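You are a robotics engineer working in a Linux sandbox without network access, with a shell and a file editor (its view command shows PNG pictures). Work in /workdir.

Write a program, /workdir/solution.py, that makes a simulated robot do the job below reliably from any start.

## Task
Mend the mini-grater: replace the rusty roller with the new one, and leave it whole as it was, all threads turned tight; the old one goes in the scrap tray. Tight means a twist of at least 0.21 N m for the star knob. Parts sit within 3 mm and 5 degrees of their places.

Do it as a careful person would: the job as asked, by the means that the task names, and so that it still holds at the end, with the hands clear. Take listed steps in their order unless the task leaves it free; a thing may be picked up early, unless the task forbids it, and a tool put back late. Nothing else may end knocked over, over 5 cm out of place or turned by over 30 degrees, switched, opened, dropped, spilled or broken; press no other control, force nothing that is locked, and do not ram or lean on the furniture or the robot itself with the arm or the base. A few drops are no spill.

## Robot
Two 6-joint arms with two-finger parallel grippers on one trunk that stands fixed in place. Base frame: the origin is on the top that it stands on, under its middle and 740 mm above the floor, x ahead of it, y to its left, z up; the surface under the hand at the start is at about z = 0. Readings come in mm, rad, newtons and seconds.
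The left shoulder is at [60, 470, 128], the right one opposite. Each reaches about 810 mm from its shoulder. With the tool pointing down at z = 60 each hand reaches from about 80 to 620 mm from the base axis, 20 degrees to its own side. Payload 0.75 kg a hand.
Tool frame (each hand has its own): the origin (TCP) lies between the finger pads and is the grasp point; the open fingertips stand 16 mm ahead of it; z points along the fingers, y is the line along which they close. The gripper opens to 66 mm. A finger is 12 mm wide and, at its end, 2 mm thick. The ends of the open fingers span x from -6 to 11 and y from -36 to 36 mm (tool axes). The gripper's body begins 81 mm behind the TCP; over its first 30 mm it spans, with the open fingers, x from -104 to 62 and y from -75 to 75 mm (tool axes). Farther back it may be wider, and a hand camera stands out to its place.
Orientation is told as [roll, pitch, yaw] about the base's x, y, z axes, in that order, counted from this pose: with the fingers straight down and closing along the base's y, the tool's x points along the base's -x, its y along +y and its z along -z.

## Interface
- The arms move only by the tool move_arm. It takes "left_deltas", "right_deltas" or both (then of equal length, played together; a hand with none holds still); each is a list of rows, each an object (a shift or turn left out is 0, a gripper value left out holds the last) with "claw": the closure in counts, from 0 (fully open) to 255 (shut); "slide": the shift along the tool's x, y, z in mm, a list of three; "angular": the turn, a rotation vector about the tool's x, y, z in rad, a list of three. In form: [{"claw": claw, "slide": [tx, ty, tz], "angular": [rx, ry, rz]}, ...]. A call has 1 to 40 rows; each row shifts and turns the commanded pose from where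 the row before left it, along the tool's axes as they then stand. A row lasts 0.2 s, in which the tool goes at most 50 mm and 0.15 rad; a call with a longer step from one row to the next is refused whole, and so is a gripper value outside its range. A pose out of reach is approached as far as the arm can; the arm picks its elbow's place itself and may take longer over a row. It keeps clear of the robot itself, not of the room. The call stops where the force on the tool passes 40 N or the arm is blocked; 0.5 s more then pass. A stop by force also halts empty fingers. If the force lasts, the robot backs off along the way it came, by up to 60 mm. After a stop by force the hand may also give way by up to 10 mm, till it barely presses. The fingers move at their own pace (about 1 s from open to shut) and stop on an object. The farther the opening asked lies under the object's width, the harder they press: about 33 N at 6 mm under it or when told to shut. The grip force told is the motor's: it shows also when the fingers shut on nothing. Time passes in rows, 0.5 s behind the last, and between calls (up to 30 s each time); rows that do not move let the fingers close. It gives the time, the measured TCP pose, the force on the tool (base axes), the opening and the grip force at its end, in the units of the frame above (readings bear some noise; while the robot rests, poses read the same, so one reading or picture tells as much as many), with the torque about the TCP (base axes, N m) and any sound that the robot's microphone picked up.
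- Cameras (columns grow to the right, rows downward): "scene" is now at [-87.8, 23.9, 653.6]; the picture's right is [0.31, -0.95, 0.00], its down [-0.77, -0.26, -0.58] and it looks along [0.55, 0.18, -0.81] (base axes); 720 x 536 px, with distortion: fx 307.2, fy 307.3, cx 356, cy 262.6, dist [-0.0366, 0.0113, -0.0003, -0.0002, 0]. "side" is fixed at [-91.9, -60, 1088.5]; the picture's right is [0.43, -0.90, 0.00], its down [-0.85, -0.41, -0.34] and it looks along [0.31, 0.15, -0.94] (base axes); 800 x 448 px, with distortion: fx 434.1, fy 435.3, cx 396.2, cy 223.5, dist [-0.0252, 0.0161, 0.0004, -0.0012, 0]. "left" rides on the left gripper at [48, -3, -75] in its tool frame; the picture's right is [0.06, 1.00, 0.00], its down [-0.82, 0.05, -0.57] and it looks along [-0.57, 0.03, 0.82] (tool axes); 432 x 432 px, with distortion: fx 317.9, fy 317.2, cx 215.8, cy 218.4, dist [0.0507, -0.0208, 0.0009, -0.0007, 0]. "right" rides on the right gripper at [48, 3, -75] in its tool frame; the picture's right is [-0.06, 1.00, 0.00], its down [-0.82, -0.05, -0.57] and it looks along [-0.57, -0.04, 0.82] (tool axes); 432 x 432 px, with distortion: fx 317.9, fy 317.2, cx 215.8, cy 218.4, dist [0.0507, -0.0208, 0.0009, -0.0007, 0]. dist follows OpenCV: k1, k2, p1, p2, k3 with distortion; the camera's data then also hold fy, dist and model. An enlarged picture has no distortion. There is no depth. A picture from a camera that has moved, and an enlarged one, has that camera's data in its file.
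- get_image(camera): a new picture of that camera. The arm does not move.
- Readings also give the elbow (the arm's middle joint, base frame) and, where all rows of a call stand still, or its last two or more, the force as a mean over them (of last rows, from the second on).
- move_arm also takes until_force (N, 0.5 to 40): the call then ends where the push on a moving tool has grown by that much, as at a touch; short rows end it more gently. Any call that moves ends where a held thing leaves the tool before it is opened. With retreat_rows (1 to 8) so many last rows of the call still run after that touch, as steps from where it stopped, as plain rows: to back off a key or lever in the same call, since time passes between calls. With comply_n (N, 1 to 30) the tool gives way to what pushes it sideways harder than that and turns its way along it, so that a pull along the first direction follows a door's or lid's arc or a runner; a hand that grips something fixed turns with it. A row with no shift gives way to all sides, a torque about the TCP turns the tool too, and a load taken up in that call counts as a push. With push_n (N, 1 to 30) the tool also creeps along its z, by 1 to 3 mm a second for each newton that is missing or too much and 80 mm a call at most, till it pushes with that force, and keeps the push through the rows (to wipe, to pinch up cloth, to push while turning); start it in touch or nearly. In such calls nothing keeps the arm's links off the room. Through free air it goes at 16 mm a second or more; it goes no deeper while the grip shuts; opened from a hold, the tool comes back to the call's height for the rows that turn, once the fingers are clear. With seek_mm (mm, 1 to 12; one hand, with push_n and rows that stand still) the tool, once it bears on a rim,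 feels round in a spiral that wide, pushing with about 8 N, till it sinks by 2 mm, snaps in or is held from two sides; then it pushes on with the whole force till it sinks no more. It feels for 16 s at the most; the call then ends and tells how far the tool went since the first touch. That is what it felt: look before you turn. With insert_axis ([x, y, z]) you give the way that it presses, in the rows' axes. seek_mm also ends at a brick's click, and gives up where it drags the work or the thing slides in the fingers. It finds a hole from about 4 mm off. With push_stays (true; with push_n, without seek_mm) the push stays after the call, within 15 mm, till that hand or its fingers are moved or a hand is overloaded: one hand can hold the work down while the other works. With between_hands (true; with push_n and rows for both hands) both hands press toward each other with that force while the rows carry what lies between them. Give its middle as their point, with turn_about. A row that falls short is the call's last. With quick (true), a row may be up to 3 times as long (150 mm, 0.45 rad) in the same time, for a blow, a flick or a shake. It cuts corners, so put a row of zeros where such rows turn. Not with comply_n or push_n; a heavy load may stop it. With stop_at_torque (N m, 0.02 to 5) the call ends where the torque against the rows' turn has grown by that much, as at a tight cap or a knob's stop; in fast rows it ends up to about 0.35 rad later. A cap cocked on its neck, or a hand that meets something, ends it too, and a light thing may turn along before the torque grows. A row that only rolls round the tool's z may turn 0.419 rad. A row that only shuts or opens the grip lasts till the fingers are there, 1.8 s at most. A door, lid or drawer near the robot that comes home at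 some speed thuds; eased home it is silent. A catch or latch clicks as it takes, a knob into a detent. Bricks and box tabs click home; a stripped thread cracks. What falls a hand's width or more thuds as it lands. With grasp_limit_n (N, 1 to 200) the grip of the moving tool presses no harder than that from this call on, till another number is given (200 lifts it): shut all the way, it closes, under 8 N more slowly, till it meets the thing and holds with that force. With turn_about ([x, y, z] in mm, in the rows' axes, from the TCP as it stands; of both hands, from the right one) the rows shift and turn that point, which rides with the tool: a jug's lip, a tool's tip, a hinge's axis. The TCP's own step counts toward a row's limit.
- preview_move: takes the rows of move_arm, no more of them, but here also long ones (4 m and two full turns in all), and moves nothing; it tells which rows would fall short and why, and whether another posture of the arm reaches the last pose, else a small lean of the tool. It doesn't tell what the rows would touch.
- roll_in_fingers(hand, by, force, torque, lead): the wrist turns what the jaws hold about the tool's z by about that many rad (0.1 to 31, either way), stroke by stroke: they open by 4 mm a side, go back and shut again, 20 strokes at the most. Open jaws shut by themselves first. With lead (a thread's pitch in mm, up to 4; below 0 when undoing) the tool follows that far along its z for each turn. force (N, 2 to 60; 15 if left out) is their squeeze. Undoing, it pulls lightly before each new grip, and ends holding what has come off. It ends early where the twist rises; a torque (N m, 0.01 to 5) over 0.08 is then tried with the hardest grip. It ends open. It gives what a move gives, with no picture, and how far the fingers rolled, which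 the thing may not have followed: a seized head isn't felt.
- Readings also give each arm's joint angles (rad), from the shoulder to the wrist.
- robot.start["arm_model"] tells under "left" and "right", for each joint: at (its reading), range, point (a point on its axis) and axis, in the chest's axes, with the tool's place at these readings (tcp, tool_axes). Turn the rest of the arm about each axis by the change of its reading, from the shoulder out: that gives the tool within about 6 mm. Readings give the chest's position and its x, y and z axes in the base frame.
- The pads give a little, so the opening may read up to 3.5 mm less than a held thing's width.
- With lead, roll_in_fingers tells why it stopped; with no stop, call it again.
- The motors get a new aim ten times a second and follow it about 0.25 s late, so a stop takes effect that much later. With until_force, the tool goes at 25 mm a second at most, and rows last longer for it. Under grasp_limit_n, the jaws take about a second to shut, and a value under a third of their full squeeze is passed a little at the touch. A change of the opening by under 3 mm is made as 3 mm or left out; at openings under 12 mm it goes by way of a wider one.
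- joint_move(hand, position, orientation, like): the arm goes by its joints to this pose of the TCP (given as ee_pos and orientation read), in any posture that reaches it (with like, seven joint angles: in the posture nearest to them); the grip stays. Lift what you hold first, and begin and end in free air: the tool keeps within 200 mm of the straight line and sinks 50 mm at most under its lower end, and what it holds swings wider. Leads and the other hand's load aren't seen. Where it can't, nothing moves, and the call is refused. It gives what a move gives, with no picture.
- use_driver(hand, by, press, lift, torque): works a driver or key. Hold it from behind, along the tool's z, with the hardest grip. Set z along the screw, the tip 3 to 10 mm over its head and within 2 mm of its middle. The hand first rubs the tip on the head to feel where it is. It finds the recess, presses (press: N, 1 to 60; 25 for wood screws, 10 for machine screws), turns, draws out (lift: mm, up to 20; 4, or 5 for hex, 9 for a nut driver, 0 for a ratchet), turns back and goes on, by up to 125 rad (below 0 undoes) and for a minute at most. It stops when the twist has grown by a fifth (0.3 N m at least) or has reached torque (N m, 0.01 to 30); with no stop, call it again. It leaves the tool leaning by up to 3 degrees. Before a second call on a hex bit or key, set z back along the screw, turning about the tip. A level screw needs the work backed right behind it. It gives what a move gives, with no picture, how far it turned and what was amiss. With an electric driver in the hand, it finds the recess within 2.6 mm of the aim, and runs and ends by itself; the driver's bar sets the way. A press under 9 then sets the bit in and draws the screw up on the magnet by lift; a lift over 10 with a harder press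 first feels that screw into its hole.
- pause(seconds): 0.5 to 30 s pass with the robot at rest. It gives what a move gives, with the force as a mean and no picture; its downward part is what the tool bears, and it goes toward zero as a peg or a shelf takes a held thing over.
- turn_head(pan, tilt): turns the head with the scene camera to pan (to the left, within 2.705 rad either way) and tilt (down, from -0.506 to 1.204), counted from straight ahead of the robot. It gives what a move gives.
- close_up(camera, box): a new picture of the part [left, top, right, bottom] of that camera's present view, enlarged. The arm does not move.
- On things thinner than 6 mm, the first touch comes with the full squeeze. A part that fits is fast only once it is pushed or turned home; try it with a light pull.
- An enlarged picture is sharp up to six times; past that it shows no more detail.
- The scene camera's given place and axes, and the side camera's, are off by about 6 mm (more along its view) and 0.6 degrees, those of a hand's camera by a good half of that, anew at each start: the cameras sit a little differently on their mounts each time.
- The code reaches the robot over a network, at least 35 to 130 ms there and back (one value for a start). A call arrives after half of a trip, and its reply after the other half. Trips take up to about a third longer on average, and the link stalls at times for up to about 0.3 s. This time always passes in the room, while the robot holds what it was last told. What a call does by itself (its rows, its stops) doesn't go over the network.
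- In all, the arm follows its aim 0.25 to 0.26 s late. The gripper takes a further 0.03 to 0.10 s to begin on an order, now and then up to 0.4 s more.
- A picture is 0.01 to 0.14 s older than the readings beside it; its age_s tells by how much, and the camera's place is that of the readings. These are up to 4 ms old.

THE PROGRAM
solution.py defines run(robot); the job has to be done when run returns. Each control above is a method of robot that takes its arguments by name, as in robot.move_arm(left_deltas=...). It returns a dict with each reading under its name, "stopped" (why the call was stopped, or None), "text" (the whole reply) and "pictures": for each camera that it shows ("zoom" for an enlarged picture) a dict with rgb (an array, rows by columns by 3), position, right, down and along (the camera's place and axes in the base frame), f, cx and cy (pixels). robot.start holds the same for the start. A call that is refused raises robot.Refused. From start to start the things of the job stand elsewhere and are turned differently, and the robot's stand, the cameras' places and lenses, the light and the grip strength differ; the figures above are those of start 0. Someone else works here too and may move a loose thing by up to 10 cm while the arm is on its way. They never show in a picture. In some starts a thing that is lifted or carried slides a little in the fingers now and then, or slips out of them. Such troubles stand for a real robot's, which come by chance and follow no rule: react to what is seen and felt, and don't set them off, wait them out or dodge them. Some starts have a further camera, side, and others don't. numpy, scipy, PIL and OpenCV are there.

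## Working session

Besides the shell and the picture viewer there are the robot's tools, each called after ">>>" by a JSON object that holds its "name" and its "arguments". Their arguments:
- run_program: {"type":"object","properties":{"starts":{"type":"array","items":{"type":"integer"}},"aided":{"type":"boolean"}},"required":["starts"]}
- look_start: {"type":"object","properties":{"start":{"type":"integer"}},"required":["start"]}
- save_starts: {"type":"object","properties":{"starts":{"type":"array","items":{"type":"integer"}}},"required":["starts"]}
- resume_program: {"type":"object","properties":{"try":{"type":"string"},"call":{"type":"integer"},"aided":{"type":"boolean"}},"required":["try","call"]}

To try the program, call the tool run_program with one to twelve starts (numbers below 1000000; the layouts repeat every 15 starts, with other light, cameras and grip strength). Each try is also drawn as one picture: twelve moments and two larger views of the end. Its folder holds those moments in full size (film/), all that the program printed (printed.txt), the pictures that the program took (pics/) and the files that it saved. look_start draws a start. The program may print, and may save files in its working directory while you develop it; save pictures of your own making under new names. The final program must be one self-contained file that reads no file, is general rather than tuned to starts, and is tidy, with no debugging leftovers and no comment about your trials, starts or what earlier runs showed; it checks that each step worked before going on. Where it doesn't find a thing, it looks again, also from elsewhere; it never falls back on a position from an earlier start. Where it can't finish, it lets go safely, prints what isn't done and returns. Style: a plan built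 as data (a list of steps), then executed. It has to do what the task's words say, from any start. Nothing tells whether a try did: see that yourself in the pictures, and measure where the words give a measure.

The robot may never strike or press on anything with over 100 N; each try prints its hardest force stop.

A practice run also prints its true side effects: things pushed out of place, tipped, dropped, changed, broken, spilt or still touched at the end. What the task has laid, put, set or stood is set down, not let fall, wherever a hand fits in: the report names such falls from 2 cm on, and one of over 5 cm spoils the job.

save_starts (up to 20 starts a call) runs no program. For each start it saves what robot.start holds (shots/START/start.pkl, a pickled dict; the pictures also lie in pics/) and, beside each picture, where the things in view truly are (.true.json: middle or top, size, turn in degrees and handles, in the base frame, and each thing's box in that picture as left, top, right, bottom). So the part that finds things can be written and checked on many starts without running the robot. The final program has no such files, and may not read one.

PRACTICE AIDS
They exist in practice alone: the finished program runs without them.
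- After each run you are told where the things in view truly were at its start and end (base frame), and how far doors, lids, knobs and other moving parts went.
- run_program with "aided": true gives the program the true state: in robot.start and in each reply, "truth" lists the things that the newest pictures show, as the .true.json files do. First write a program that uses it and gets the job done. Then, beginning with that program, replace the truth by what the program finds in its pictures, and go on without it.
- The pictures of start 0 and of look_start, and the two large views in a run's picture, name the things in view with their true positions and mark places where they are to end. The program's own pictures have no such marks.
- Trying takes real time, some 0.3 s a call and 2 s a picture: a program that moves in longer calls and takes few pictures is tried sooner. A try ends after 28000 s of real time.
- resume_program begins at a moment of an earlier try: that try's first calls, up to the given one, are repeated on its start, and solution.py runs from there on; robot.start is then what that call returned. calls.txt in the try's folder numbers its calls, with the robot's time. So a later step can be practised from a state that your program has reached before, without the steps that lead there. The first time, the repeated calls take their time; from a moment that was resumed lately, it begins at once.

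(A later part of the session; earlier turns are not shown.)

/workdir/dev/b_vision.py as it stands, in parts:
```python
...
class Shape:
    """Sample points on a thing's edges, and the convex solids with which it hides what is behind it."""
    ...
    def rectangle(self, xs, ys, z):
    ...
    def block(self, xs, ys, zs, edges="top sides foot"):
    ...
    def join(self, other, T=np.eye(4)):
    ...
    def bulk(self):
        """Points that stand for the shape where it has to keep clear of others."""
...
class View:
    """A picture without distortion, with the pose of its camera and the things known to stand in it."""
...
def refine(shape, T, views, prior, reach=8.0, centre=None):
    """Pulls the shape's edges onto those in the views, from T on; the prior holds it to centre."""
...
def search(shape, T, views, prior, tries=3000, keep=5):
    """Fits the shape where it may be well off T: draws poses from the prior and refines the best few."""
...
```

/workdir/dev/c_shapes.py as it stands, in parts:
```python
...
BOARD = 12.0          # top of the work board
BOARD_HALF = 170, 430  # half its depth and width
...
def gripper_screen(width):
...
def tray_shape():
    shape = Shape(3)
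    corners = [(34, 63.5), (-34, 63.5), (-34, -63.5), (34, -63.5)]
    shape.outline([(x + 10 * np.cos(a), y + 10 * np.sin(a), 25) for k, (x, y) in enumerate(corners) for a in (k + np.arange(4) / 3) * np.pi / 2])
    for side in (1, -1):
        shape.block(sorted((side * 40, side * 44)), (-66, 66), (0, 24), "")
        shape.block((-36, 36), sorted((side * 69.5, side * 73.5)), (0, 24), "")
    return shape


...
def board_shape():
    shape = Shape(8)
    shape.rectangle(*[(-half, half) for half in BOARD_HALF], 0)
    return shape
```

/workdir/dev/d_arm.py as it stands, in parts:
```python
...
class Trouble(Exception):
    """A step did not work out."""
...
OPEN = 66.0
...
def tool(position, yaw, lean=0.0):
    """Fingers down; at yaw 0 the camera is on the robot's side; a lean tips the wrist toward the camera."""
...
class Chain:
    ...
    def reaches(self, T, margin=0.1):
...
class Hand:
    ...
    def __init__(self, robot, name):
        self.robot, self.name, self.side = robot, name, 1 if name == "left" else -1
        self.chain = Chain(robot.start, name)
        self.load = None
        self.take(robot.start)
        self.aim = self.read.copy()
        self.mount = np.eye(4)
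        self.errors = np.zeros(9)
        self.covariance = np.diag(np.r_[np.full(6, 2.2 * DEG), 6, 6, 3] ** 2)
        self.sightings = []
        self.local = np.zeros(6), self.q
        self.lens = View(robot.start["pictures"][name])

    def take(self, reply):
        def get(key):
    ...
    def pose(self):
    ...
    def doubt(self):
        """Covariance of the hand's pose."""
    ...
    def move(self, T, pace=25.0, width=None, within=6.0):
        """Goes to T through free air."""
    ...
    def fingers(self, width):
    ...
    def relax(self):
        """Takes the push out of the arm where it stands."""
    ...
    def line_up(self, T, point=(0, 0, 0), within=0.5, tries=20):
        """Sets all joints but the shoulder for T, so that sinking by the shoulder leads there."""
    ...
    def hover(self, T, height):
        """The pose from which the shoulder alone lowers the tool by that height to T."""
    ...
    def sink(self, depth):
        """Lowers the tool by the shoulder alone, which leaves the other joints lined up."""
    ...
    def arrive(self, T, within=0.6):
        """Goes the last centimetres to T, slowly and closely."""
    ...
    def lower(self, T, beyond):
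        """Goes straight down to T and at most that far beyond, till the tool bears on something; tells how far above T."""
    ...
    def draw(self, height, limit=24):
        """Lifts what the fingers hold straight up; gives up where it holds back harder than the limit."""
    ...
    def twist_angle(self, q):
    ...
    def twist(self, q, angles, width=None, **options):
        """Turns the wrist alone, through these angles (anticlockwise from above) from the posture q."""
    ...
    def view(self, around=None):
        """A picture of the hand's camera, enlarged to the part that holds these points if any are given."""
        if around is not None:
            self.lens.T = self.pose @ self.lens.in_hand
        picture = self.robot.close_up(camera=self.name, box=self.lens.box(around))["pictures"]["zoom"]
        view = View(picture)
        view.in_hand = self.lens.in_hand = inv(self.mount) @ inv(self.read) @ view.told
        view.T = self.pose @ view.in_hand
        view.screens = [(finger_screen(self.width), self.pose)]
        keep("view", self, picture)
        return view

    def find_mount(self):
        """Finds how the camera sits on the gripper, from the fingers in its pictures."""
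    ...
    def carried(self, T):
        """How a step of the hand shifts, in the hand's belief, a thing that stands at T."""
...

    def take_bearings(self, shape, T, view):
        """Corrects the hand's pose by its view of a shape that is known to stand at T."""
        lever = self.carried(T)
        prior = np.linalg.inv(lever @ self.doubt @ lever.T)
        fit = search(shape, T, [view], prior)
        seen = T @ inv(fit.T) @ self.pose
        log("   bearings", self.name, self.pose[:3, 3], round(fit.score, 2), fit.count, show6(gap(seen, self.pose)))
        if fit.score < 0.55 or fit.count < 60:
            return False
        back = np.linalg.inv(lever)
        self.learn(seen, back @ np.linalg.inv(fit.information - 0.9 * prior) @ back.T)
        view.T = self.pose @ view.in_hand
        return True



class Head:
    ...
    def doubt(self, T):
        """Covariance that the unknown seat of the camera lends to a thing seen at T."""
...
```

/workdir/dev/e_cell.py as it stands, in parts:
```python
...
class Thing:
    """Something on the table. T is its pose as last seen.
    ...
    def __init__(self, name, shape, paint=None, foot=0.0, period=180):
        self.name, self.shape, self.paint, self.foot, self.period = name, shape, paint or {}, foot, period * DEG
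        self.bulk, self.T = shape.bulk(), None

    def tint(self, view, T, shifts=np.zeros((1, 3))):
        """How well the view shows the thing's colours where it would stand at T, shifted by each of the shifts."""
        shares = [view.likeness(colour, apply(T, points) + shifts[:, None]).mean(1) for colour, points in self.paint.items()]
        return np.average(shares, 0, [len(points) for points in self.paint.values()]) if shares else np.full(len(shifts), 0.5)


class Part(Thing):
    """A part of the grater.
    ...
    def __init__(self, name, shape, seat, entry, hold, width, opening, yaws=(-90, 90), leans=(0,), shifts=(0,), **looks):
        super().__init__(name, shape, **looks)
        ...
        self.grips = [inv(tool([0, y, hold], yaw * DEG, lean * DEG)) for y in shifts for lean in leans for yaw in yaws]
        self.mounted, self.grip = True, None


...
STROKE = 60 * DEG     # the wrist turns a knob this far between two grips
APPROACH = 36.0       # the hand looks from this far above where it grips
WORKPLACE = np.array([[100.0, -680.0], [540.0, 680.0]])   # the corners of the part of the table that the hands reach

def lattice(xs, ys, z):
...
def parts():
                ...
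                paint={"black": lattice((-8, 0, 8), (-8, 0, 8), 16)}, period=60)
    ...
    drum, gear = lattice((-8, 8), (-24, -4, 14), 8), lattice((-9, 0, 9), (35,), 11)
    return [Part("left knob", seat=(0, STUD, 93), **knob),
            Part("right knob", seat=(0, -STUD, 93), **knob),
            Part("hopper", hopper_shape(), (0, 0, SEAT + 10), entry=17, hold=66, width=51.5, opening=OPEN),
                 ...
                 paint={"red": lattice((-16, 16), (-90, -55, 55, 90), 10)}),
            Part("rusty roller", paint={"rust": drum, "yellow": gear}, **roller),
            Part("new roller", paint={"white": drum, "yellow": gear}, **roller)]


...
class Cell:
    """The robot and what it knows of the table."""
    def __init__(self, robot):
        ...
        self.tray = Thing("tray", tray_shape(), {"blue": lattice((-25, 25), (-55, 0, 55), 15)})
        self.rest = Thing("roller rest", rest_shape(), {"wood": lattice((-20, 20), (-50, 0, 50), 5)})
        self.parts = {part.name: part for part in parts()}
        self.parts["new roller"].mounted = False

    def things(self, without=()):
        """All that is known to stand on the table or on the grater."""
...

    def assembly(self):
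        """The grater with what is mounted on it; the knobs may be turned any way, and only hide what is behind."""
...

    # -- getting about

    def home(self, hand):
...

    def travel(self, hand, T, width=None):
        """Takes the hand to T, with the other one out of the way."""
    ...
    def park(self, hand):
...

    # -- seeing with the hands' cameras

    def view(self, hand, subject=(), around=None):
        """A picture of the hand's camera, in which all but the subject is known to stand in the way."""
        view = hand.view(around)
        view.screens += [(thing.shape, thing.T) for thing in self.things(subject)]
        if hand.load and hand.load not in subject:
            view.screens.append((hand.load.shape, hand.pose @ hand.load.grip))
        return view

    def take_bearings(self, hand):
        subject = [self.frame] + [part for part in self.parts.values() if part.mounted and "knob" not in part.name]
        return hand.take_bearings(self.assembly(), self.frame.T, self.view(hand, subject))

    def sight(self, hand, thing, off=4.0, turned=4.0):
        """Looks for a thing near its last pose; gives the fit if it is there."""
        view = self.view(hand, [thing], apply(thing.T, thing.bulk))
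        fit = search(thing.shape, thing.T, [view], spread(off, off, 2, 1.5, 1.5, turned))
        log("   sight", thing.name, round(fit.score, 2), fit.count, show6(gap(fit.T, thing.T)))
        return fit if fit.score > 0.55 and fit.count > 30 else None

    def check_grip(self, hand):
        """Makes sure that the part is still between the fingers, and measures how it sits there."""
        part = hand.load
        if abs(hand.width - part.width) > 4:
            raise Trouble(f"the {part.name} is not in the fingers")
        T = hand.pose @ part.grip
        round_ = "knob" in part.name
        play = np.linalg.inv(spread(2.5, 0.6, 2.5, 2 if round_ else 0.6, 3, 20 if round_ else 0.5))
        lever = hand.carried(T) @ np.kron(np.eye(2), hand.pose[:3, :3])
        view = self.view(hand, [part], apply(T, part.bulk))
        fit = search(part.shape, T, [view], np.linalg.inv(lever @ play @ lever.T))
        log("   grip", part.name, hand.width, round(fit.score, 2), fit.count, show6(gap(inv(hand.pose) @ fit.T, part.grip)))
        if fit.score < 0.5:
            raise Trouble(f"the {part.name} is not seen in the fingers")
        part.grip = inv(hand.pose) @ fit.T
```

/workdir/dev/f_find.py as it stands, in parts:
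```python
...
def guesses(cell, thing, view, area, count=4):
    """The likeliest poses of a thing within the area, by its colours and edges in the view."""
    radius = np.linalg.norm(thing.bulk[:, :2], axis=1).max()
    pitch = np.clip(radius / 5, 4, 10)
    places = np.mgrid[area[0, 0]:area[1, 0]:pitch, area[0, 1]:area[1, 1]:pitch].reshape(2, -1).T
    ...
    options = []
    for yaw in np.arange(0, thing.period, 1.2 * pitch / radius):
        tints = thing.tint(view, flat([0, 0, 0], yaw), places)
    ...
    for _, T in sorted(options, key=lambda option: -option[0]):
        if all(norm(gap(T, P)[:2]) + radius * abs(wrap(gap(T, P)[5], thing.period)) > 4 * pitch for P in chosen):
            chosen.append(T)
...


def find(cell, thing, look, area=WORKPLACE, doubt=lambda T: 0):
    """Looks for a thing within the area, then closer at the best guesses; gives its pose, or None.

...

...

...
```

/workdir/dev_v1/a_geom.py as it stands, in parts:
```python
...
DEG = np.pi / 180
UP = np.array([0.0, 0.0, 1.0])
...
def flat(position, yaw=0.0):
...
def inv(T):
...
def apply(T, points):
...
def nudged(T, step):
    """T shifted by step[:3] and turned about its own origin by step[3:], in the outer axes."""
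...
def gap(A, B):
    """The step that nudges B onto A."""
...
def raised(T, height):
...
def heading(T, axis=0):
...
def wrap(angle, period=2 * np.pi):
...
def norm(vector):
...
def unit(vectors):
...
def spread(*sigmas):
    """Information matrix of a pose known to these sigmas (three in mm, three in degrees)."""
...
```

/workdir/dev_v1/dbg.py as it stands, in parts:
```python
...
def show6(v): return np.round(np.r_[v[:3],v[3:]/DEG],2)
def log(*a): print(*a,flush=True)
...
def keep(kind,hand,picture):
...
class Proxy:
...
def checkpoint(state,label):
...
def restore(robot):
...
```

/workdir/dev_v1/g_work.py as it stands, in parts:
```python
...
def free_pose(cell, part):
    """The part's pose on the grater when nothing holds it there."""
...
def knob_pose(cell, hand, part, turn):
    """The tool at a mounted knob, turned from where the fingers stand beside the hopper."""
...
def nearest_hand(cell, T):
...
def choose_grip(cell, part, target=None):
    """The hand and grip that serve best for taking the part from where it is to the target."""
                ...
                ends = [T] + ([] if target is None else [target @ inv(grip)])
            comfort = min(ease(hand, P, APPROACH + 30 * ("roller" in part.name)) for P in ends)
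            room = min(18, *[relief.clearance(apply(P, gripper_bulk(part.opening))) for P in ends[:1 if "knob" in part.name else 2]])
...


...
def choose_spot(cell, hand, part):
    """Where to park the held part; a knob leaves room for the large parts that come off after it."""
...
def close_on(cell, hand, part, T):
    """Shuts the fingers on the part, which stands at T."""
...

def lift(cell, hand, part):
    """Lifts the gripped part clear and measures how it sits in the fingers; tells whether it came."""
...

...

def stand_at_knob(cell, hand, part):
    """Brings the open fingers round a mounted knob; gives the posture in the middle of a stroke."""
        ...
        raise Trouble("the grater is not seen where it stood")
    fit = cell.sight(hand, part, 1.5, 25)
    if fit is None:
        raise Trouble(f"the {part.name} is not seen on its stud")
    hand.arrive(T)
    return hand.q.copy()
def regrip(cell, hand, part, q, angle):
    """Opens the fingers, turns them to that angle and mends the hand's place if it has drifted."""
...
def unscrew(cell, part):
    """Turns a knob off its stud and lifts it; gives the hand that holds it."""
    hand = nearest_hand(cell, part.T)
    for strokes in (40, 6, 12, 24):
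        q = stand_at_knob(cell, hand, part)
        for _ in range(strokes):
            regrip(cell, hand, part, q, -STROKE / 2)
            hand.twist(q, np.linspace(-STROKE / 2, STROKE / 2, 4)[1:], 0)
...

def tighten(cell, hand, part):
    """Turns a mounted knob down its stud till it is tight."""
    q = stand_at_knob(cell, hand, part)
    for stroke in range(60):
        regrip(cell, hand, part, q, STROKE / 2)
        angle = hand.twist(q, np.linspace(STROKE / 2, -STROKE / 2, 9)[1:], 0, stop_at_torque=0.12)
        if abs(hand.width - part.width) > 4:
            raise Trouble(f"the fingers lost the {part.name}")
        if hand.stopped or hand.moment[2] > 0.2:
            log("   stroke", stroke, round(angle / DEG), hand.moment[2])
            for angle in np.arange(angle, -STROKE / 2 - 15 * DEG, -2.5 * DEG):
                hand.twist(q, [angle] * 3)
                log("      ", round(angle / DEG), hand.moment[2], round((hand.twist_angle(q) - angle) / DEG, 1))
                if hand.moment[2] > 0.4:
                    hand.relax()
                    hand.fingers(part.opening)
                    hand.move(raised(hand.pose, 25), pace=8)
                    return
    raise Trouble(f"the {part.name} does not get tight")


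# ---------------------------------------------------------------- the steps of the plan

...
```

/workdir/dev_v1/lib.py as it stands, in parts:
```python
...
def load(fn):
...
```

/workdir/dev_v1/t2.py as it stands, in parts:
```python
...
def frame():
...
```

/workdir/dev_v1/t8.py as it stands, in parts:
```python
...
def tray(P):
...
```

```bash
cd /workdir; python3 - <<'E'
p='dev/c_shapes.py'; s=open(p).read()
s=s.replace("y + 10 * np.sin(a), 25) for","y + 10 * np.sin(a), 23.5) for").replace("(-66, 66), (0, 24)","(-66, 66), (0, 23)").replace("side * 73.5)), (0, 24)","side * 73.5)), (0, 23)")
s=s.replace("    shape.rectangle(*[(-half, half) for half in BOARD_HALF], 0)\n","    shape.block(*[(-half, half) for half in BOARD_HALF], (-BOARD, 0), \"top foot\")\n")
open(p,'w').write(s)

p='dev/e_cell.py'; s=open(p).read()
s=s.replace('''        self.bulk, self.T = shape.bulk(), None
''','''        self.bulk, self.T = shape.bulk(), None
        self.radius = np.linalg.norm(self.bulk[:, :2], axis=1).max()

    def seen_at(self, T):
        """Takes a fitted pose as the thing's. A roller may lie aslant; all else stands level."""
        along = T[:3, 1] if self.name in ROLLERS else unit(T[:3, 1] * [1, 1, 0])
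        across = unit(np.cross(along, UP))
        self.T = pose(T[:3, 3], np.column_stack([across, along, np.cross(across, along)]))
''')
s=s.replace('''WORKPLACE =''','''KNOBS, ROLLERS = ("left knob", "right knob"), ("rusty roller", "new roller")
WORKPLACE =''')
s=s.replace('''self.mounted, self.grip = True, None''','''self.mounted, self.grip = name != "new roller", None
        self.knob, self.strokes = name in KNOBS, 0''')
s=s.replace('''        self.parts["new roller"].mounted = False
''','')
s=s.replace('''{"wood": lattice((-20, 20), (-50, 0, 50), 5)})''','''{"wood": lattice((-20, 20), (-50, 0, 50), 5), "beige": lattice((-42, 42), (-70, 70), 0)})''')
a=s.index('    def assembly(self):'); b=s.index('    # -- getting about')
s=s[:a]+'''    def assembled(self):
        """The frame and what is mounted on it, save the knobs: those may be turned any way."""
        return [self.frame] + [part for part in self.parts.values() if part.mounted and not part.knob]

    def assembly(self):
        shape = Shape().join(self.frame.shape)
        for part in self.assembled()[1:]:
            shape.join(part.shape, part.seat)
        return shape

    def holder(self, part):
        return next((hand for hand in self.hands if hand.load is part), None)

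'''+s[b:]
a=s.index('    # -- seeing with the hands'); 
s=s[:a]+'''    # -- seeing

    def view(self, camera, subject=(), around=None):
        """A picture of a hand's or the head's camera, in which all but the subject is known to stand in the way."""
        view = camera.view(around)
        view.screens += [(thing.shape, thing.T) for thing in self.things(subject)]
        for hand in self.hands:
            if hand is not camera:
                view.screens.append((gripper_screen(hand.width), hand.pose))
            if hand.load and hand.load not in subject:
                view.screens.append((hand.load.shape, hand.pose @ hand.load.grip))
        return view

    def take_bearings(self, hand):
        return hand.take_bearings(self.assembly(), self.frame.T, self.view(hand, self.assembled()))

    def sight(self, hand, thing, off=4.0, turned=4.0):
        """Looks for a thing near its last pose, and gives the pose in which it is seen."""
        view = self.view(hand, [thing], apply(thing.T, thing.bulk))
        tilted = 3 if thing.name in ROLLERS else 1.5
        fit = search(thing.shape, thing.T, [view], spread(off, off, 2, tilted, tilted, turned))
        log("   sight", thing.name, round(fit.score, 2), fit.count, round(thing.tint(view, fit.T)[0], 2), show6(gap(fit.T, thing.T)))
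        if fit.score < 0.55 or fit.count < 30:
            raise Trouble(f"the {thing.name} is not where it should be")
        return fit.T

    def check_grip(self, hand):
        """Makes sure that the part is still between the fingers, and measures how it sits there."""
        part = hand.load
        if abs(hand.width - part.width) > 4:
            raise Trouble(f"the {part.name} is not in the fingers")
        T = hand.pose @ part.grip
        view = self.view(hand, [part], apply(T, part.bulk))
        lever = hand.carried(T) @ np.kron(np.eye(2), hand.pose[:3, :3])
        fits = []
        for slid in (1, 3):
            play = spread(2.5 * slid, 0.6, 2.5 * slid, 2 if part.knob else 0.6, 3 * slid, 20 if part.knob else 0.5)
            fits.append(search(part.shape, T, [view], np.linalg.inv(lever @ np.linalg.inv(play) @ lever.T)))
        fit = max(fits, key=lambda fit: fit.score + 0.03 * (fit is fits[0]))
        log("   grip", part.name, hand.width, [round(f.score, 2) for f in fits], fit.count, show6(gap(inv(hand.pose) @ fit.T, part.grip)))
        if fit.score < 0.5:
            raise Trouble(f"the {part.name} is not seen in the fingers")
        part.grip = inv(hand.pose) @ fit.T

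    def cross_check(self, hand):
        """Measures with the head's camera how the held part stands to the grater, whose studs it may hide from the hand's."""
        part, T = hand.load, hand.pose @ hand.load.grip
        around = np.vstack([apply(T, part.bulk), apply(self.frame.T, lattice((-50, 25), (-115, 115), 20))])
        view = self.view(self.head, self.assembled() + [part], around)
        others = view.screens
        view.screens = others + [(part.shape, T)]
        grater = search(self.assembly(), self.frame.T, [view], spread(2, 2, 1, 0.2, 0.2, 0.4))
        view.T = self.frame.T @ inv(grater.T) @ view.T
        view.screens = others + [(self.assembly(), self.frame.T)]
        fit = refine(part.shape, T, [view], spread(0.6, 0.8, 0.6, 0.3, 0.2, 0.2))
        log("   cross", round(grater.score, 2), show6(gap(grater.T, self.frame.T)), round(fit.score, 2), fit.count, show6(gap(fit.T, T)))
        if min(grater.score, fit.score) > 0.55 and fit.count > 40:
            part.grip = inv(hand.pose) @ fit.T
'''
open(p,'w').write(s)

p='dev/f_find.py'; s=open(p).read()
s=s.replace('''    radius = np.linalg.norm(thing.bulk[:, :2], axis=1).max()
    pitch = np.clip(radius / 5, 4, 10)''','''    pitch = np.clip(thing.radius / 5, 4, 10)''').replace("1.2 * pitch / radius","1.2 * pitch / thing.radius").replace("+ radius * abs","+ thing.radius * abs")
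s=s[:s.index('def find(')]+'''def find(cell, camera, thing, area, subject=(), doubt=lambda T: 0):
    """Looks for a thing within the area, then closer at the best guesses; gives its pose, or None.

    subject: the known things that the thing is made of; doubt: how far off the camera may place it."""
    def fit_in(view, T, off):
        tilted = 4 if isinstance(thing, Part) else 0.3
        loose = np.linalg.inv(spread(off, off, 2, tilted, tilted, off / thing.radius / DEG))
        fit = search(thing.shape, T, [view], np.linalg.inv(loose + doubt(T)), tries=1500, keep=3)
        return (fit.score + 0.4 * thing.tint(view, fit.T)[0]) * (fit.count > 30), fit

    subject = [thing, *subject]
    wide = cell.view(camera, subject, lattice(area[:, 0], area[:, 1], 0) + lattice(area[:, 0], area[:, 1], 100))
    rough = sorted((fit_in(wide, T, 7) for T in guesses(cell, thing, wide, area)), key=lambda option: -option[0])
    close = [fit_in(cell.view(camera, subject, apply(fit.T, thing.bulk)), fit.T, 3) for merit, fit in rough[:2] if merit >= rough[0][0] - 0.15]
    log("   find", thing.name, np.array([m for m, _ in rough]), *[np.array((m, f.score, f.count)) for m, f in close])
    merit, fit = max(close, key=lambda option: option[0])
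    return fit.T if merit > 0.85 and fit.score > 0.55 else None


def area_round(T, reach):
    return np.clip([T[:2, 3] - reach, T[:2, 3] + reach], *WORKPLACE)


def locate_grater(cell):
    """Finds the grater with the head's camera; the first time, that also tells how the camera sits."""
    grater = Thing("grater", cell.assembly(), cell.frame.paint, cell.frame.foot, 360)
    known = cell.frame.T is not None
    if known:
        view = cell.view(cell.head, cell.assembled(), apply(cell.frame.T, grater.bulk))
        fit = search(grater.shape, cell.frame.T, [view], spread(5, 5, 0.3, 0.1, 0.1, 2))
        log("   grater", round(fit.score, 2), show6(gap(fit.T, cell.frame.T)))
        if fit.score > 0.65:
            return cell.frame.seen_at(fit.T)
    for pan in (0.0, 0.4, -0.4):
        cell.head.turn(pan)
        T = find(cell, cell.head, grater, WORKPLACE, cell.assembled(), (lambda T: 0) if known else cell.head.doubt)
        if T is not None:
            cell.frame.seen_at(raised(T, -T[2, 3]))
            if not known:
                cell.head.mount = inv(cell.head.lens.T) @ cell.frame.T @ inv(T) @ cell.head.lens.T
            return
    raise Trouble("the grater is not found")


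def lookouts(cell, thing):
    """Cameras and areas in which to look for a thing: the head's camera first, then the hands' from above."""
    if thing.T is not None:
        yield cell.head, area_round(thing.T, 140)
    yield cell.head, WORKPLACE
    middles = [flat([320, y, 0]) for y in (-450, -270, -90, 90, 270, 450)]
    if thing.T is not None:
        middles = [flat(np.clip(thing.T[:3, 3], [220, -500, 0], [420, 500, 0]))] + sorted(middles, key=lambda T: norm(gap(T, thing.T)[:2]))
    for middle in middles:
        hand = cell.hands[int(middle[1, 3] < 0)]
        for x, y, yaw in ((-60, 0, 0), (0, 60, -90)):
            T = tool(middle[:3, 3] + [x, hand.side * y, 250], hand.side * yaw * DEG)
            if hand.chain.reaches(T):
                cell.travel(hand, T)
                yield hand, area_round(middle, 150)


def locate(cell, thing):
    """Finds a loose thing wherever it lies; tells whether it did."""
    for camera, area in lookouts(cell, thing):
        T = find(cell, camera, thing, area, doubt=lambda T: 0 if camera is cell.head else camera.doubt_at(T))
        if T is not None:
            if thing.T is not None:
                turn = heading(thing.T, 1) - heading(T, 1)
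                T = T @ flat([0, 0, 0], turn - wrap(turn, thing.period))
            thing.seen_at(T)
            return True
    return False
'''
open(p,'w').write(s)

p='dev/d_arm.py'; s=open(p).read()
s=s.replace('''    def take_bearings(self, shape, T, view):
        """Corrects the hand's pose by its view of a shape that is known to stand at T."""
        lever = self.carried(T)
        prior = np.linalg.inv(lever @ self.doubt @ lever.T)
''','''    def doubt_at(self, T):
        """Covariance that the doubt about the hand's pose lends to a thing seen at T."""
        return self.carried(T) @ self.doubt @ self.carried(T).T

    def take_bearings(self, shape, T, view):
        """Corrects the hand's pose by its view of a shape that is known to stand at T."""
        prior = np.linalg.inv(self.doubt_at(T))
''').replace("back = np.linalg.inv(lever)\n","back = np.linalg.inv(self.carried(T))\n")
s=s.replace("self.lens = View(robot.start[\"pictures\"][name])\n","self.lens = View(robot.start[\"pictures\"][name])\n        self.lens.in_hand = inv(self.read) @ self.lens.told\n")
s=s.replace('''        if around is not None:
            self.lens.T = self.pose @ self.lens.in_hand
''','''        self.lens.T = self.pose @ self.lens.in_hand
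''')
open(p,'w').write(s)

p='dev/g_work.py'; s=open(p).read()
s=s.replace('"knob" in part.name','part.knob').replace('"roller" in part.name','part.name in ROLLERS')
a=s.index('def lift('); b=s.index('def stand_at_knob(')
s=s[:a]+'''def above_seat(cell, part, T):
    """How far the part at T is above its seat on the grater; infinite if it is somewhere else."""
    miss = gap(T, cell.frame.T @ part.seat)
    return miss[2] if norm(miss[:2]) < 10 and miss[2] > -10 else np.inf


def lift(cell, hand, part):
    """Lifts the gripped part clear and measures how it sits in the fingers; tells whether it came."""
    start = hand.pose
    hand.load, was_mounted, part.mounted = part, part.mounted, False
    if not hand.draw(max(12, part.entry + 6 - above_seat(cell, part, start @ part.grip))):
        hand.lower(start, 0)
        hand.load, part.mounted = None, was_mounted
        hand.fingers(part.opening)
        return False
    cell.check_grip(hand)
    return True


def pick(cell, part, target=None):
    """Takes a part that is loose, or mounted but free; gives the hand that holds it."""
    hand, grip = choose_grip(cell, part, target)
    cell.travel(hand, raised(part.T @ inv(grip), APPROACH), part.opening)
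    if part.mounted:
        if not cell.take_bearings(hand):
            raise Trouble("the grater is not seen where it stood")
    else:
        part.seen_at(cell.sight(hand, part, 5, 20 if part.knob else 5))
        hand.move(raised(part.T @ inv(grip), APPROACH - 8), within=2)
    T = part.T @ inv(grip)
    hand.arrive(T, 0.6 if part.mounted else 1.0)
    log("   at", show6(gap(hand.pose, T)))
    close_on(cell, hand, part, part.T)
    if not lift(cell, hand, part):
        raise Trouble(f"the {part.name} does not come off")
    return hand


def let_go(cell, hand):
    """Opens the fingers and rises from the part."""
    part = hand.load
    part.T, hand.load = hand.pose @ part.grip, None
    hand.fingers(part.opening)
    hand.move(raised(hand.pose, APPROACH), pace=8)


def set_down(cell, hand, T):
    """Puts the held part down gently at T."""
    part = hand.load
    cell.travel(hand, raised(T @ inv(part.grip), 30))
    cell.check_grip(hand)
    hand.move(raised(T @ inv(part.grip), 10), pace=8, within=3)
    if hand.lower(T @ inv(part.grip), 18) > 7:
        raise Trouble(f"something is in the way of the {part.name}")
    let_go(cell, hand)
    part.seen_at(part.T)
    part.seen_at(cell.sight(hand, part))


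def seat(cell, hand, target):
    """Leads the held part onto the grater and down to the target."""
    part = hand.load
    entry = part.entry - above_seat(cell, part, target)
    cell.travel(hand, raised(target @ inv(part.grip), entry + 25))
    cell.take_bearings(hand)
    for aside in ((0, 0), (0, 0), (0, 0.8), (0, -0.8), (0.8, 0), (-0.8, 0)):
        engaged = nudged(target, [*aside, entry - 4])
        cell.check_grip(hand)
        hand.move(hand.hover(engaged @ inv(part.grip), 13), pace=8, within=3)
        hand.line_up(engaged @ inv(part.grip), part.grip[:3, 3], within=1.0)
        cell.take_bearings(hand)
        cell.check_grip(hand)
        cell.cross_check(hand)
        hand.line_up(engaged @ inv(part.grip), part.grip[:3, 3])
        for beyond in (1, 4):
            above = gap(hand.pose @ part.grip, engaged)[2]
            if above > 1 and hand.push < 12:
                hand.sink(above + beyond)
                log("   sink", show6(gap(hand.pose @ part.grip, engaged)), round(hand.push, 1))
        if gap(hand.pose @ part.grip, engaged)[2] < 1.5:
            cell.check_grip(hand)
            if hand.lower(target @ inv(part.grip), 4) < 4:
                return
        log("   not in", show6(gap(hand.pose @ part.grip, target)))
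        if not hand.draw(entry + 8 - gap(hand.pose @ part.grip, target)[2]):
            break
    raise Trouble(f"the {part.name} does not go on")


'''+s[b:]
s=s.replace('''    fit = cell.sight(hand, part, 1.5, 25)
    if fit is None:
        raise Trouble(f"the {part.name} is not seen on its stud")
''','''    cell.sight(hand, part, 1.5, 25)
''')
s=s.replace('''    for strokes in (40, 6, 12, 24):
        q = stand_at_knob(cell, hand, part)
        for _ in range(strokes):
''','''    for due in (40, 46, 58, 82):
        q = stand_at_knob(cell, hand, part)
        while part.strokes < due:
            part.strokes += 1
''')
a=s.index('def tighten(')
s=s[:a]+'''def tighten(cell, hand, part):
    """Turns a mounted knob down its stud till it is tight."""
    q, running = stand_at_knob(cell, hand, part), [0.1]
    for stroke in range(60):
        regrip(cell, hand, part, q, STROKE / 2)
        angle = hand.twist(q, np.linspace(STROKE / 2, -STROKE / 2, 9)[1:], 0, stop_at_torque=0.12)
        if abs(hand.width - part.width) > 4:
            raise Trouble(f"the fingers lost the {part.name}")
        idle = np.median(running)
        running.append(hand.moment[2])
        if hand.stopped or hand.moment[2] > idle + 0.1:
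            log("   stroke", stroke, round(angle / DEG), hand.moment[2], idle)
            for angle in np.arange(angle, -STROKE / 2 - 15 * DEG, -2.5 * DEG):
                hand.twist(q, [angle] * 4)
                log("      ", round(angle / DEG), hand.moment[2], round((hand.twist_angle(q) - angle) / DEG, 1))
                if hand.moment[2] > idle + TIGHT:
                    hand.relax()
                    hand.fingers(part.opening)
                    hand.move(raised(hand.pose, 25), pace=8)
                    return
    raise Trouble(f"the {part.name} does not get tight")
'''
open(p,'w').write(s)
p='dev/e_cell.py'; s=open(p).read()
s=s.replace("APPROACH = 36.0","TIGHT = 0.3           # N m: the twist beyond free running to which a knob is turned, safely over the 0.21 asked for\nAPPROACH = 36.0")
open(p,'w').write(s)
E
cat > dev/h_plan.py <<'E'


# ---------------------------------------------------------------- the steps of the plan

def survey(cell):
    for hand in cell.hands:
        cell.park(hand)
    locate_grater(cell)
    for thing in (cell.board, cell.tray, cell.parts["new roller"], cell.rest):
        if not locate(cell, thing) and thing is not cell.rest:
            raise Trouble(f"the {thing.name} is not found")


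def calibrate(cell):
    for hand in cell.hands:
        side = hand.side
        cell.travel(hand, tool([330, side * 260, 200], -side * 60 * DEG))
        if not hand.find_mount():
            raise Trouble(f"the {hand.name} hand's camera does not see its fingers")
        along, seen = np.clip(120 - side * cell.frame.T[1, 3], 100, 240), 0
        for x, y, z, yaw in ((-20, along, 240, 20), (0, along + 30, 200, 120), (0, along, 200, 90)):
            cell.travel(hand, cell.frame.T @ tool([x, side * y, z], -side * yaw * DEG))
            seen += cell.take_bearings(hand)
        if seen < 2:
            raise Trouble(f"the {hand.name} hand's camera does not see the grater")


def take_off(cell, name):
    part = cell.parts[name]
    hand = cell.holder(part)
    if not hand:
        hand = unscrew(cell, part) if part.knob and part.mounted else pick(cell, part)
    set_down(cell, hand, choose_spot(cell, hand, part))


def scrap(cell, name):
    part = cell.parts[name]
    hand = cell.holder(part) or pick(cell, part, raised(cell.tray.T, 4 + part.foot))
    cell.travel(hand, raised(cell.tray.T, 4 + part.foot + 50) @ inv(part.grip))
    cell.tray.seen_at(cell.sight(hand, cell.tray, 6, 3))
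    set_down(cell, hand, raised(cell.tray.T, 4 + part.foot))


def put_on(cell, name):
    part = cell.parts[name]
    target = free_pose(cell, part)
    hand = cell.holder(part) or pick(cell, part, target)
    if part.knob:
        target = flat(target[:3, 3], heading(knob_pose(cell, hand, part, STROKE / 2) @ part.grip))
    seat(cell, hand, target)
    if part.knob:
        hand.twist(hand.q.copy(), -np.arange(1, 4) * STROKE / 3)
    let_go(cell, hand)
    cell.take_bearings(hand)
    part.T = target
    part.T = cell.sight(hand, part, 2, 20 if part.knob else 2)
    miss = gap(part.T, target)
    if norm(miss[:3]) > (4 if part.knob else 2.6) or (norm(miss[3:5]) > 6 * DEG and name not in ROLLERS):
        raise Trouble(f"the {name} does not sit in its place")
    part.mounted = True


def screw_tight(cell, name):
    part = cell.parts[name]
    tighten(cell, nearest_hand(cell, part.T), part)


def clear_away(cell):
    for hand in cell.hands:
        cell.travel(hand, cell.home(hand), OPEN)


PLAN = [
    ("find the grater and the other things", survey),
    ("calibrate the arms on the grater", calibrate),
    ("take off the left knob", take_off, "left knob"),
    ("take off the right knob", take_off, "right knob"),
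    ("take off the hopper", take_off, "hopper"),
    ("take off the clamp", take_off, "clamp"),
    ("lay the rusty roller in the scrap tray", scrap, "rusty roller"),
    ("put in the new roller", put_on, "new roller"),
    ("put on the clamp", put_on, "clamp"),
    ("put on the hopper", put_on, "hopper"),
    ("put on the left knob", put_on, "left knob"),
    ("turn the left knob tight", screw_tight, "left knob"),
    ("put on the right knob", put_on, "right knob"),
    ("turn the right knob tight", screw_tight, "right knob"),
    ("take the hands clear", clear_away),
]
ATTEMPTS = 5


def recover(cell):
    """After a step has gone wrong: takes the hands up and away, and finds out where all loose things are now."""
    for hand in cell.hands:
        part = hand.load
        if part and abs(hand.width - part.width) > 4:
            part.T, hand.load = hand.pose @ part.grip, None
        if not hand.load and hand.width < 45:
            hand.fingers(46)
        if hand.pose[2, 3] < 220:
            hand.move(raised(hand.pose, 45), pace=8)
    for hand in cell.hands:
        cell.park(hand)
    if cell.frame.T is None:
        return
    locate_grater(cell)
    for thing in cell.things():
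        if thing is not cell.frame and not getattr(thing, "mounted", False) and not still_there(cell, thing):
            if not locate(cell, thing) and thing is not cell.rest:
                raise Trouble(f"the {thing.name} is not found")


def still_there(cell, thing):
    view = cell.view(cell.head, [thing], apply(thing.T, thing.bulk))
    fit = search(thing.shape, thing.T, [view], spread(3, 3, 1.5, 1.5, 1.5, 3 / thing.radius / DEG), tries=1500, keep=3)
    log("   still", thing.name, round(fit.score, 2), fit.count, show6(gap(fit.T, thing.T)))
    return (fit.score > 0.6 and norm(gap(fit.T, thing.T)[:3]) < 8) or fit.count < 30
E
cat > dev/y1.py <<'E'
import traceback
def run(robot):
    robot=Proxy(robot); s=restore(robot) or dict(cell=Cell(robot),i=0); cell=s['cell']
    for label,step,*args in PLAN[s['i']:]:
        for attempt in range(ATTEMPTS):
            try:
                if attempt or s.get('trouble'): s['trouble']=False; recover(cell)
                step(cell,*args); break
            except Trouble as t:
                log('TROUBLE',label,'|',t); s['trouble']=True; checkpoint(s,'trouble')
                keep('head',None,robot.close_up(camera='scene',box=[130,170,590,400])['pictures']['zoom'])
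        else:
            log('GAVE UP',label); break
        s['i']+=1; checkpoint(s,label)
    log('\n'*3+' '*2600+'end')
E
dev/mk.sh dev/y1.py
```

```text
(no output)
```

>>> {"name": "run_program", "arguments": {"starts": [1,2,3,4,6,7], "aided": true}}

```text
start 1: the program ran to its end; ended at 1402 s after 728 calls; force stops 0; side effects: none; picture: runs/036_start1/film.png
truly, at the start (base frame, mm): new roller middle [180.0, -172.0, 33.0], turned 163.0 degrees; red bearing clamp middle [265.0, 120.0, 86.0], turned -90.0 degrees; steel hopper middle [265.0, 120.0, 128.0], turned -90.0 degrees; star knob middle [265.0, 208.0, 104.0], turned -90.0 degrees; star knob middle [265.0, 32.0, 104.0], turned -90.0 degrees; rusty roller middle [266.0, 120.0, 74.0], turned -90.0 degrees; scrap tray top [245.0, 390.0, 16.0], turned -90.0 degrees; scrap tray middle [245.0, 390.0, 25.0], turned -90.0 degrees; grater leaflet middle [629.0, 409.0, 133.0], turned -88.0 degrees; green grater frame middle [307.0, 120.0, 60.0], turned -90.0 degrees; beige work board middle [335.0, 120.0, 6.0], turned -90.0 degrees
truly, at the end (base frame, mm): new roller middle [266.0, 121.0, 74.0], turned -90.0 degrees; red bearing clamp middle [267.0, 120.0, 85.0], turned -90.0 degrees; steel hopper middle [267.0, 118.0, 128.0], turned -90.0 degrees; star knob middle [267.0, 207.0, 104.0], turned 124.0 degrees; star knob middle [266.0, 31.0, 104.0], turned -71.0 degrees; rusty roller middle [246.0, 388.0, 37.0], turned 90.0 degrees; scrap tray top [247.0, 389.0, 16.0], turned -90.0 degrees; scrap tray middle [247.0, 389.0, 25.0], turned -90.0 degrees; green grater frame middle [309.0, 119.0, 60.0], turned -90.0 degrees; roller rest middle [266.0, -130.0, 29.0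], turned -90.0 degrees; beige work board middle [336.0, 120.0, 6.0], turned -90.0 degrees; grater leaflet middle [629.0, 409.0, 133.0], turned -88.0 degrees
                                                                                                                                                                                                                                                                                                                                                                                                                                                                                                                                                                                                                                                                                                                                                                                                                                                                                                                                                                                                                                                                                                                                                                                                                                                                                                                                                                                                                                                                                                                                                                                                                                                                                                                                                                                                                                                                                                                                                                                                                                                                                                                                                                                                                                                                                                                                  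                                                                                                                                                                                                                                                              end

start 2: the program ran to its end; ended at 1420 s after 711 calls; force stops 0; side effects: none; picture: runs/036_start2/film.png
truly, at the start (base frame, mm): new roller middle [205.0, -70.0, 33.0], turned 126.0 degrees; red bearing clamp middle [265.0, 120.0, 86.0], turned -90.0 degrees; steel hopper middle [265.0, 120.0, 128.0], turned -90.0 degrees; star knob middle [265.0, 208.0, 104.0], turned -90.0 degrees; star knob middle [265.0, 32.0, 104.0], turned -90.0 degrees; rusty roller middle [266.0, 120.0, 74.0], turned -90.0 degrees; scrap tray top [245.0, 390.0, 16.0], turned -90.0 degrees; scrap tray middle [245.0, 390.0, 25.0], turned -90.0 degrees; grater leaflet middle [621.0, 351.0, 133.0], turned -90.0 degrees; green grater frame middle [307.0, 120.0, 60.0], turned -90.0 degrees
truly, at the end (base frame, mm): new roller middle [266.0, 120.0, 74.0], turned -90.0 degrees; red bearing clamp middle [266.0, 119.0, 85.0], turned -90.0 degrees; steel hopper middle [266.0, 120.0, 128.0], turned -90.0 degrees; star knob middle [265.0, 208.0, 104.0], turned -176.0 degrees; star knob middle [265.0, 32.0, 104.0], turned -70.0 degrees; rusty roller middle [249.0, 388.0, 37.0], turned -90.0 degrees; scrap tray top [246.0, 390.0, 16.0], turned -90.0 degrees; scrap tray middle [246.0, 390.0, 25.0], turned -90.0 degrees; green grater frame middle [308.0, 120.0, 60.0], turned -90.0 degrees; roller rest middle [265.0, -130.0, 29.0], turned -90.0 degrees; beige work board middle [335.0, 120.0, 6.0], turned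 -90.0 degrees; grater leaflet middle [621.0, 351.0, 133.0], turned -90.0 degrees
                                                                                                                                                                                                                                                                                                                                                                                                                                                                                                                                                                                                                                                                                                                                                                                                                                                                                                                                                                                                                                                                                                                                                                                                                                                                                                                                                                                                                                                                                                                                                                                                                                                                                                                                                                                                                                                                                                                                                                                                                                                                                                                                                                                                                                                                                                                                                                                                              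                                                                                                                                                                                  end

start 3: the program ran to its end; ended at 717 s after 394 calls; force stops 0; side effects: none; picture: runs/036_start3/film.png
truly, at the start (base frame, mm): new roller middle [220.0, -265.0, 33.0], turned 86.0 degrees; red bearing clamp middle [265.0, -30.0, 86.0], turned -90.0 degrees; steel hopper middle [265.0, -30.0, 128.0], turned -90.0 degrees; star knob middle [265.0, 58.0, 104.0], turned -90.0 degrees; star knob middle [265.0, -118.0, 104.0], turned -90.0 degrees; rusty roller middle [266.0, -30.0, 74.0], turned -90.0 degrees; scrap tray top [245.0, 240.0, 16.0], turned -90.0 degrees; green grater frame middle [307.0, -30.0, 60.0], turned -90.0 degrees; beige work board middle [335.0, -30.0, 6.0], turned -90.0 degrees; scrap tray middle [245.0, 240.0, 25.0], turned -90.0 degrees; roller rest middle [265.0, -280.0, 29.0], turned -90.0 degrees; grater leaflet middle [635.0, 210.0, 133.0], turned -90.0 degrees
truly, at the end (base frame, mm): new roller middle [220.0, -265.0, 33.0], turned 86.0 degrees; red bearing clamp middle [471.0, -201.0, 17.0], turned -90.0 degrees; steel hopper middle [351.0, -274.0, 50.0], turned -90.0 degrees; star knob middle [325.0, 146.0, 23.0], turned 166.0 degrees; star knob middle [195.0, -211.0, 23.0], turned 139.0 degrees; rusty roller middle [250.0, 238.0, 37.0], turned -90.0 degrees; scrap tray top [246.0, 240.0, 16.0], turned -90.0 degrees; roller rest middle [266.0, -280.0, 29.0], turned -90.0 degrees; scrap tray middle [246.0, 240.0, 25.0], turned -90.0 degrees; green grater frame middle [308.0, -30.0, 60.0], turned -90.0 degrees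; grater leaflet middle [635.0, 210.0, 133.0], turned -90.0 degrees; beige work board middle [335.0, -30.0, 6.0], turned -90.0 degrees
                                                                                                                                                                                                                                                                                                                                                                                                                                                                                                                                                                                                                                                                                                                                                                                                                                                                                                                                                                                                                                                                                                                                                                                                                                                                                                                                                                                                                                                                                                                                                                                                                                                                                                                                                                                                                                                                                                                                                                                                                                                                                                                                                                                                                                                                                                                                                         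                                                                                                                                                                                                                                       end

start 4: the program ran to its end; ended at 1023 s after 675 calls; force stops 1, the hardest at 40 N; side effects: parut hopper is still touched; picture: runs/036_start4/film.png
truly, at the start (base frame, mm): new roller middle [222.0, -342.0, 36.0], turned 38.0 degrees; red bearing clamp middle [265.0, -80.0, 86.0], turned -90.0 degrees; steel hopper middle [265.0, -80.0, 128.0], turned -90.0 degrees; star knob middle [265.0, 8.0, 104.0], turned -90.0 degrees; star knob middle [265.0, -168.0, 104.0], turned -90.0 degrees; rusty roller middle [266.0, -80.0, 74.0], turned -90.0 degrees; scrap tray top [245.0, 190.0, 16.0], turned -90.0 degrees; green grater frame middle [307.0, -80.0, 60.0], turned -90.0 degrees; roller rest middle [265.0, -330.0, 29.0], turned -90.0 degrees; beige work board middle [335.0, -80.0, 6.0], turned -90.0 degrees; scrap tray middle [245.0, 190.0, 25.0], turned -90.0 degrees
truly, at the end (base frame, mm): new roller middle [265.0, -81.0, 74.0], turned -90.0 degrees; red bearing clamp middle [265.0, -80.0, 86.0], turned -90.0 degrees; steel hopper middle [265.0, -82.0, 128.0], turned -91.0 degrees; star knob middle [285.0, 68.0, 23.0], turned -172.0 degrees; star knob middle [188.0, -251.0, 25.0], turned 119.0 degrees; rusty roller middle [250.0, 187.0, 37.0], turned -90.0 degrees; scrap tray top [245.0, 189.0, 16.0], turned -90.0 degrees; scrap tray middle [245.0, 189.0, 25.0], turned -90.0 degrees; green grater frame middle [308.0, -81.0, 60.0], turned -90.0 degrees; beige work board middle [335.0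, -81.0, 6.0], turned -90.0 degrees; roller rest middle [268.0, -329.0, 29.0], turned -91.0 degrees; grater leaflet middle [632.0, 172.0, 133.0], turned -90.0 degrees
                                                                                                                                                                                                                                                                                                                                                                                                                                                                                                                                                                                                                                                                                                                                                                                                                                                                                                                                                                                                                                                                                                                                                                                                                                                                                                                                                                                                                                                                                                                                                                                                                                                                                                                                                                                                                                                                                                                                                                                                                                                                                                                                                                                                                                                                                                                         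                                                                                                                                                                                                                                                                       end

start 6: the program ran to its end; ended at 1471 s after 797 calls; force stops 0; side effects: none; picture: runs/036_start6/film.png
truly, at the start (base frame, mm): new roller middle [172.0, -231.0, 33.0], turned 26.0 degrees; red bearing clamp middle [265.0, -30.0, 86.0], turned -90.0 degrees; steel hopper middle [265.0, -30.0, 128.0], turned -90.0 degrees; star knob middle [265.0, 58.0, 104.0], turned -90.0 degrees; star knob middle [265.0, -118.0, 104.0], turned -90.0 degrees; rusty roller middle [266.0, -30.0, 74.0], turned -90.0 degrees; scrap tray top [245.0, 240.0, 16.0], turned -90.0 degrees; green grater frame middle [307.0, -30.0, 60.0], turned -90.0 degrees; roller rest middle [265.0, -280.0, 29.0], turned -90.0 degrees; beige work board middle [335.0, -30.0, 6.0], turned -90.0 degrees; scrap tray middle [245.0, 240.0, 25.0], turned -90.0 degrees
truly, at the end (base frame, mm): new roller middle [265.0, -29.0, 74.0], turned -90.0 degrees; red bearing clamp middle [265.0, -29.0, 85.0], turned -90.0 degrees; steel hopper middle [266.0, -31.0, 128.0], turned -90.0 degrees; star knob middle [265.0, 58.0, 104.0], turned 124.0 degrees; star knob middle [265.0, -118.0, 104.0], turned -175.0 degrees; rusty roller middle [250.0, 234.0, 37.0], turned -90.0 degrees; scrap tray top [245.0, 239.0, 16.0], turned -90.0 degrees; roller rest middle [265.0, -280.0, 29.0], turned -90.0 degrees; scrap tray middle [245.0, 239.0, 25.0], turned -90.0 degrees; green grater frame middle [308.0, -30.0, 60.0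], turned -90.0 degrees; grater leaflet middle [635.0, 210.0, 133.0], turned -90.0 degrees; beige work board middle [335.0, -30.0, 6.0], turned -90.0 degrees
                                                                                                                                                                                                                                                                                                                                                                                                                                                                                                                                                                                                                                                                                                                                                                                                                                                                                                                                                                                                                                                                                                                                                                                                                                                                                                                                                                                                                                                                                                                                                                                                                                                                                                                                                                                                                                                                                                                                                                                                                                                                                                                                                                                                                                                                                                                                  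                                                                                                                                                                                                                                                              end

start 7: the program ran to its end; ended at 1412 s after 731 calls; force stops 0; side effects: none; picture: runs/036_start7/film.png
truly, at the start (base frame, mm): new roller middle [168.0, -213.0, 33.0], turned -97.0 degrees; red bearing clamp middle [265.0, -30.0, 86.0], turned -90.0 degrees; steel hopper middle [265.0, -30.0, 128.0], turned -90.0 degrees; star knob middle [265.0, 58.0, 104.0], turned -90.0 degrees; star knob middle [265.0, -118.0, 104.0], turned -90.0 degrees; rusty roller middle [266.0, -30.0, 74.0], turned -90.0 degrees; scrap tray top [245.0, 240.0, 16.0], turned -90.0 degrees; green grater frame middle [307.0, -30.0, 60.0], turned -90.0 degrees; roller rest middle [265.0, -280.0, 29.0], turned -90.0 degrees; scrap tray middle [245.0, 240.0, 25.0], turned -90.0 degrees; beige work board middle [335.0, -30.0, 6.0], turned -90.0 degrees; grater leaflet middle [626.0, 186.0, 133.0], turned -91.0 degrees
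truly, at the end (base frame, mm): new roller middle [265.0, -28.0, 74.0], turned -90.0 degrees; red bearing clamp middle [266.0, -27.0, 85.0], turned -90.0 degrees; steel hopper middle [266.0, -27.0, 128.0], turned -90.0 degrees; star knob middle [265.0, 60.0, 104.0], turned 124.0 degrees; star knob middle [265.0, -116.0, 104.0], turned 106.0 degrees; rusty roller middle [250.0, 238.0, 37.0], turned -90.0 degrees; scrap tray top [245.0, 241.0, 16.0], turned -90.0 degrees; roller rest middle [265.0, -279.0, 29.0], turned -90.0 degrees; scrap tray middle [245.0, 241.0, 25.0], turned -90.0 degrees; green grater frame middle [308.0, -28.0, 60.0], turned -90.0 degrees; grater leaflet middle [626.0, 186.0, 133.0], turned -91.0 degrees; beige work board middle [335.0, -29.0, 6.0], turned -90.0 degrees
                                                                                                                                                                                                                                                                                                                                                                                                                                                                                                                                                                                                                                                                                                                                                                                                                                                                                                                                                                                                                                                                                                                                                                                                                                                                                                                                                                                                                                                                                                                                                                                                                                                        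                                                                                                                                                                                                                                                                                                                                                                                                                                                                                                                                                                                                                                                                                                                                                                                                                                                                                                                                        end
```

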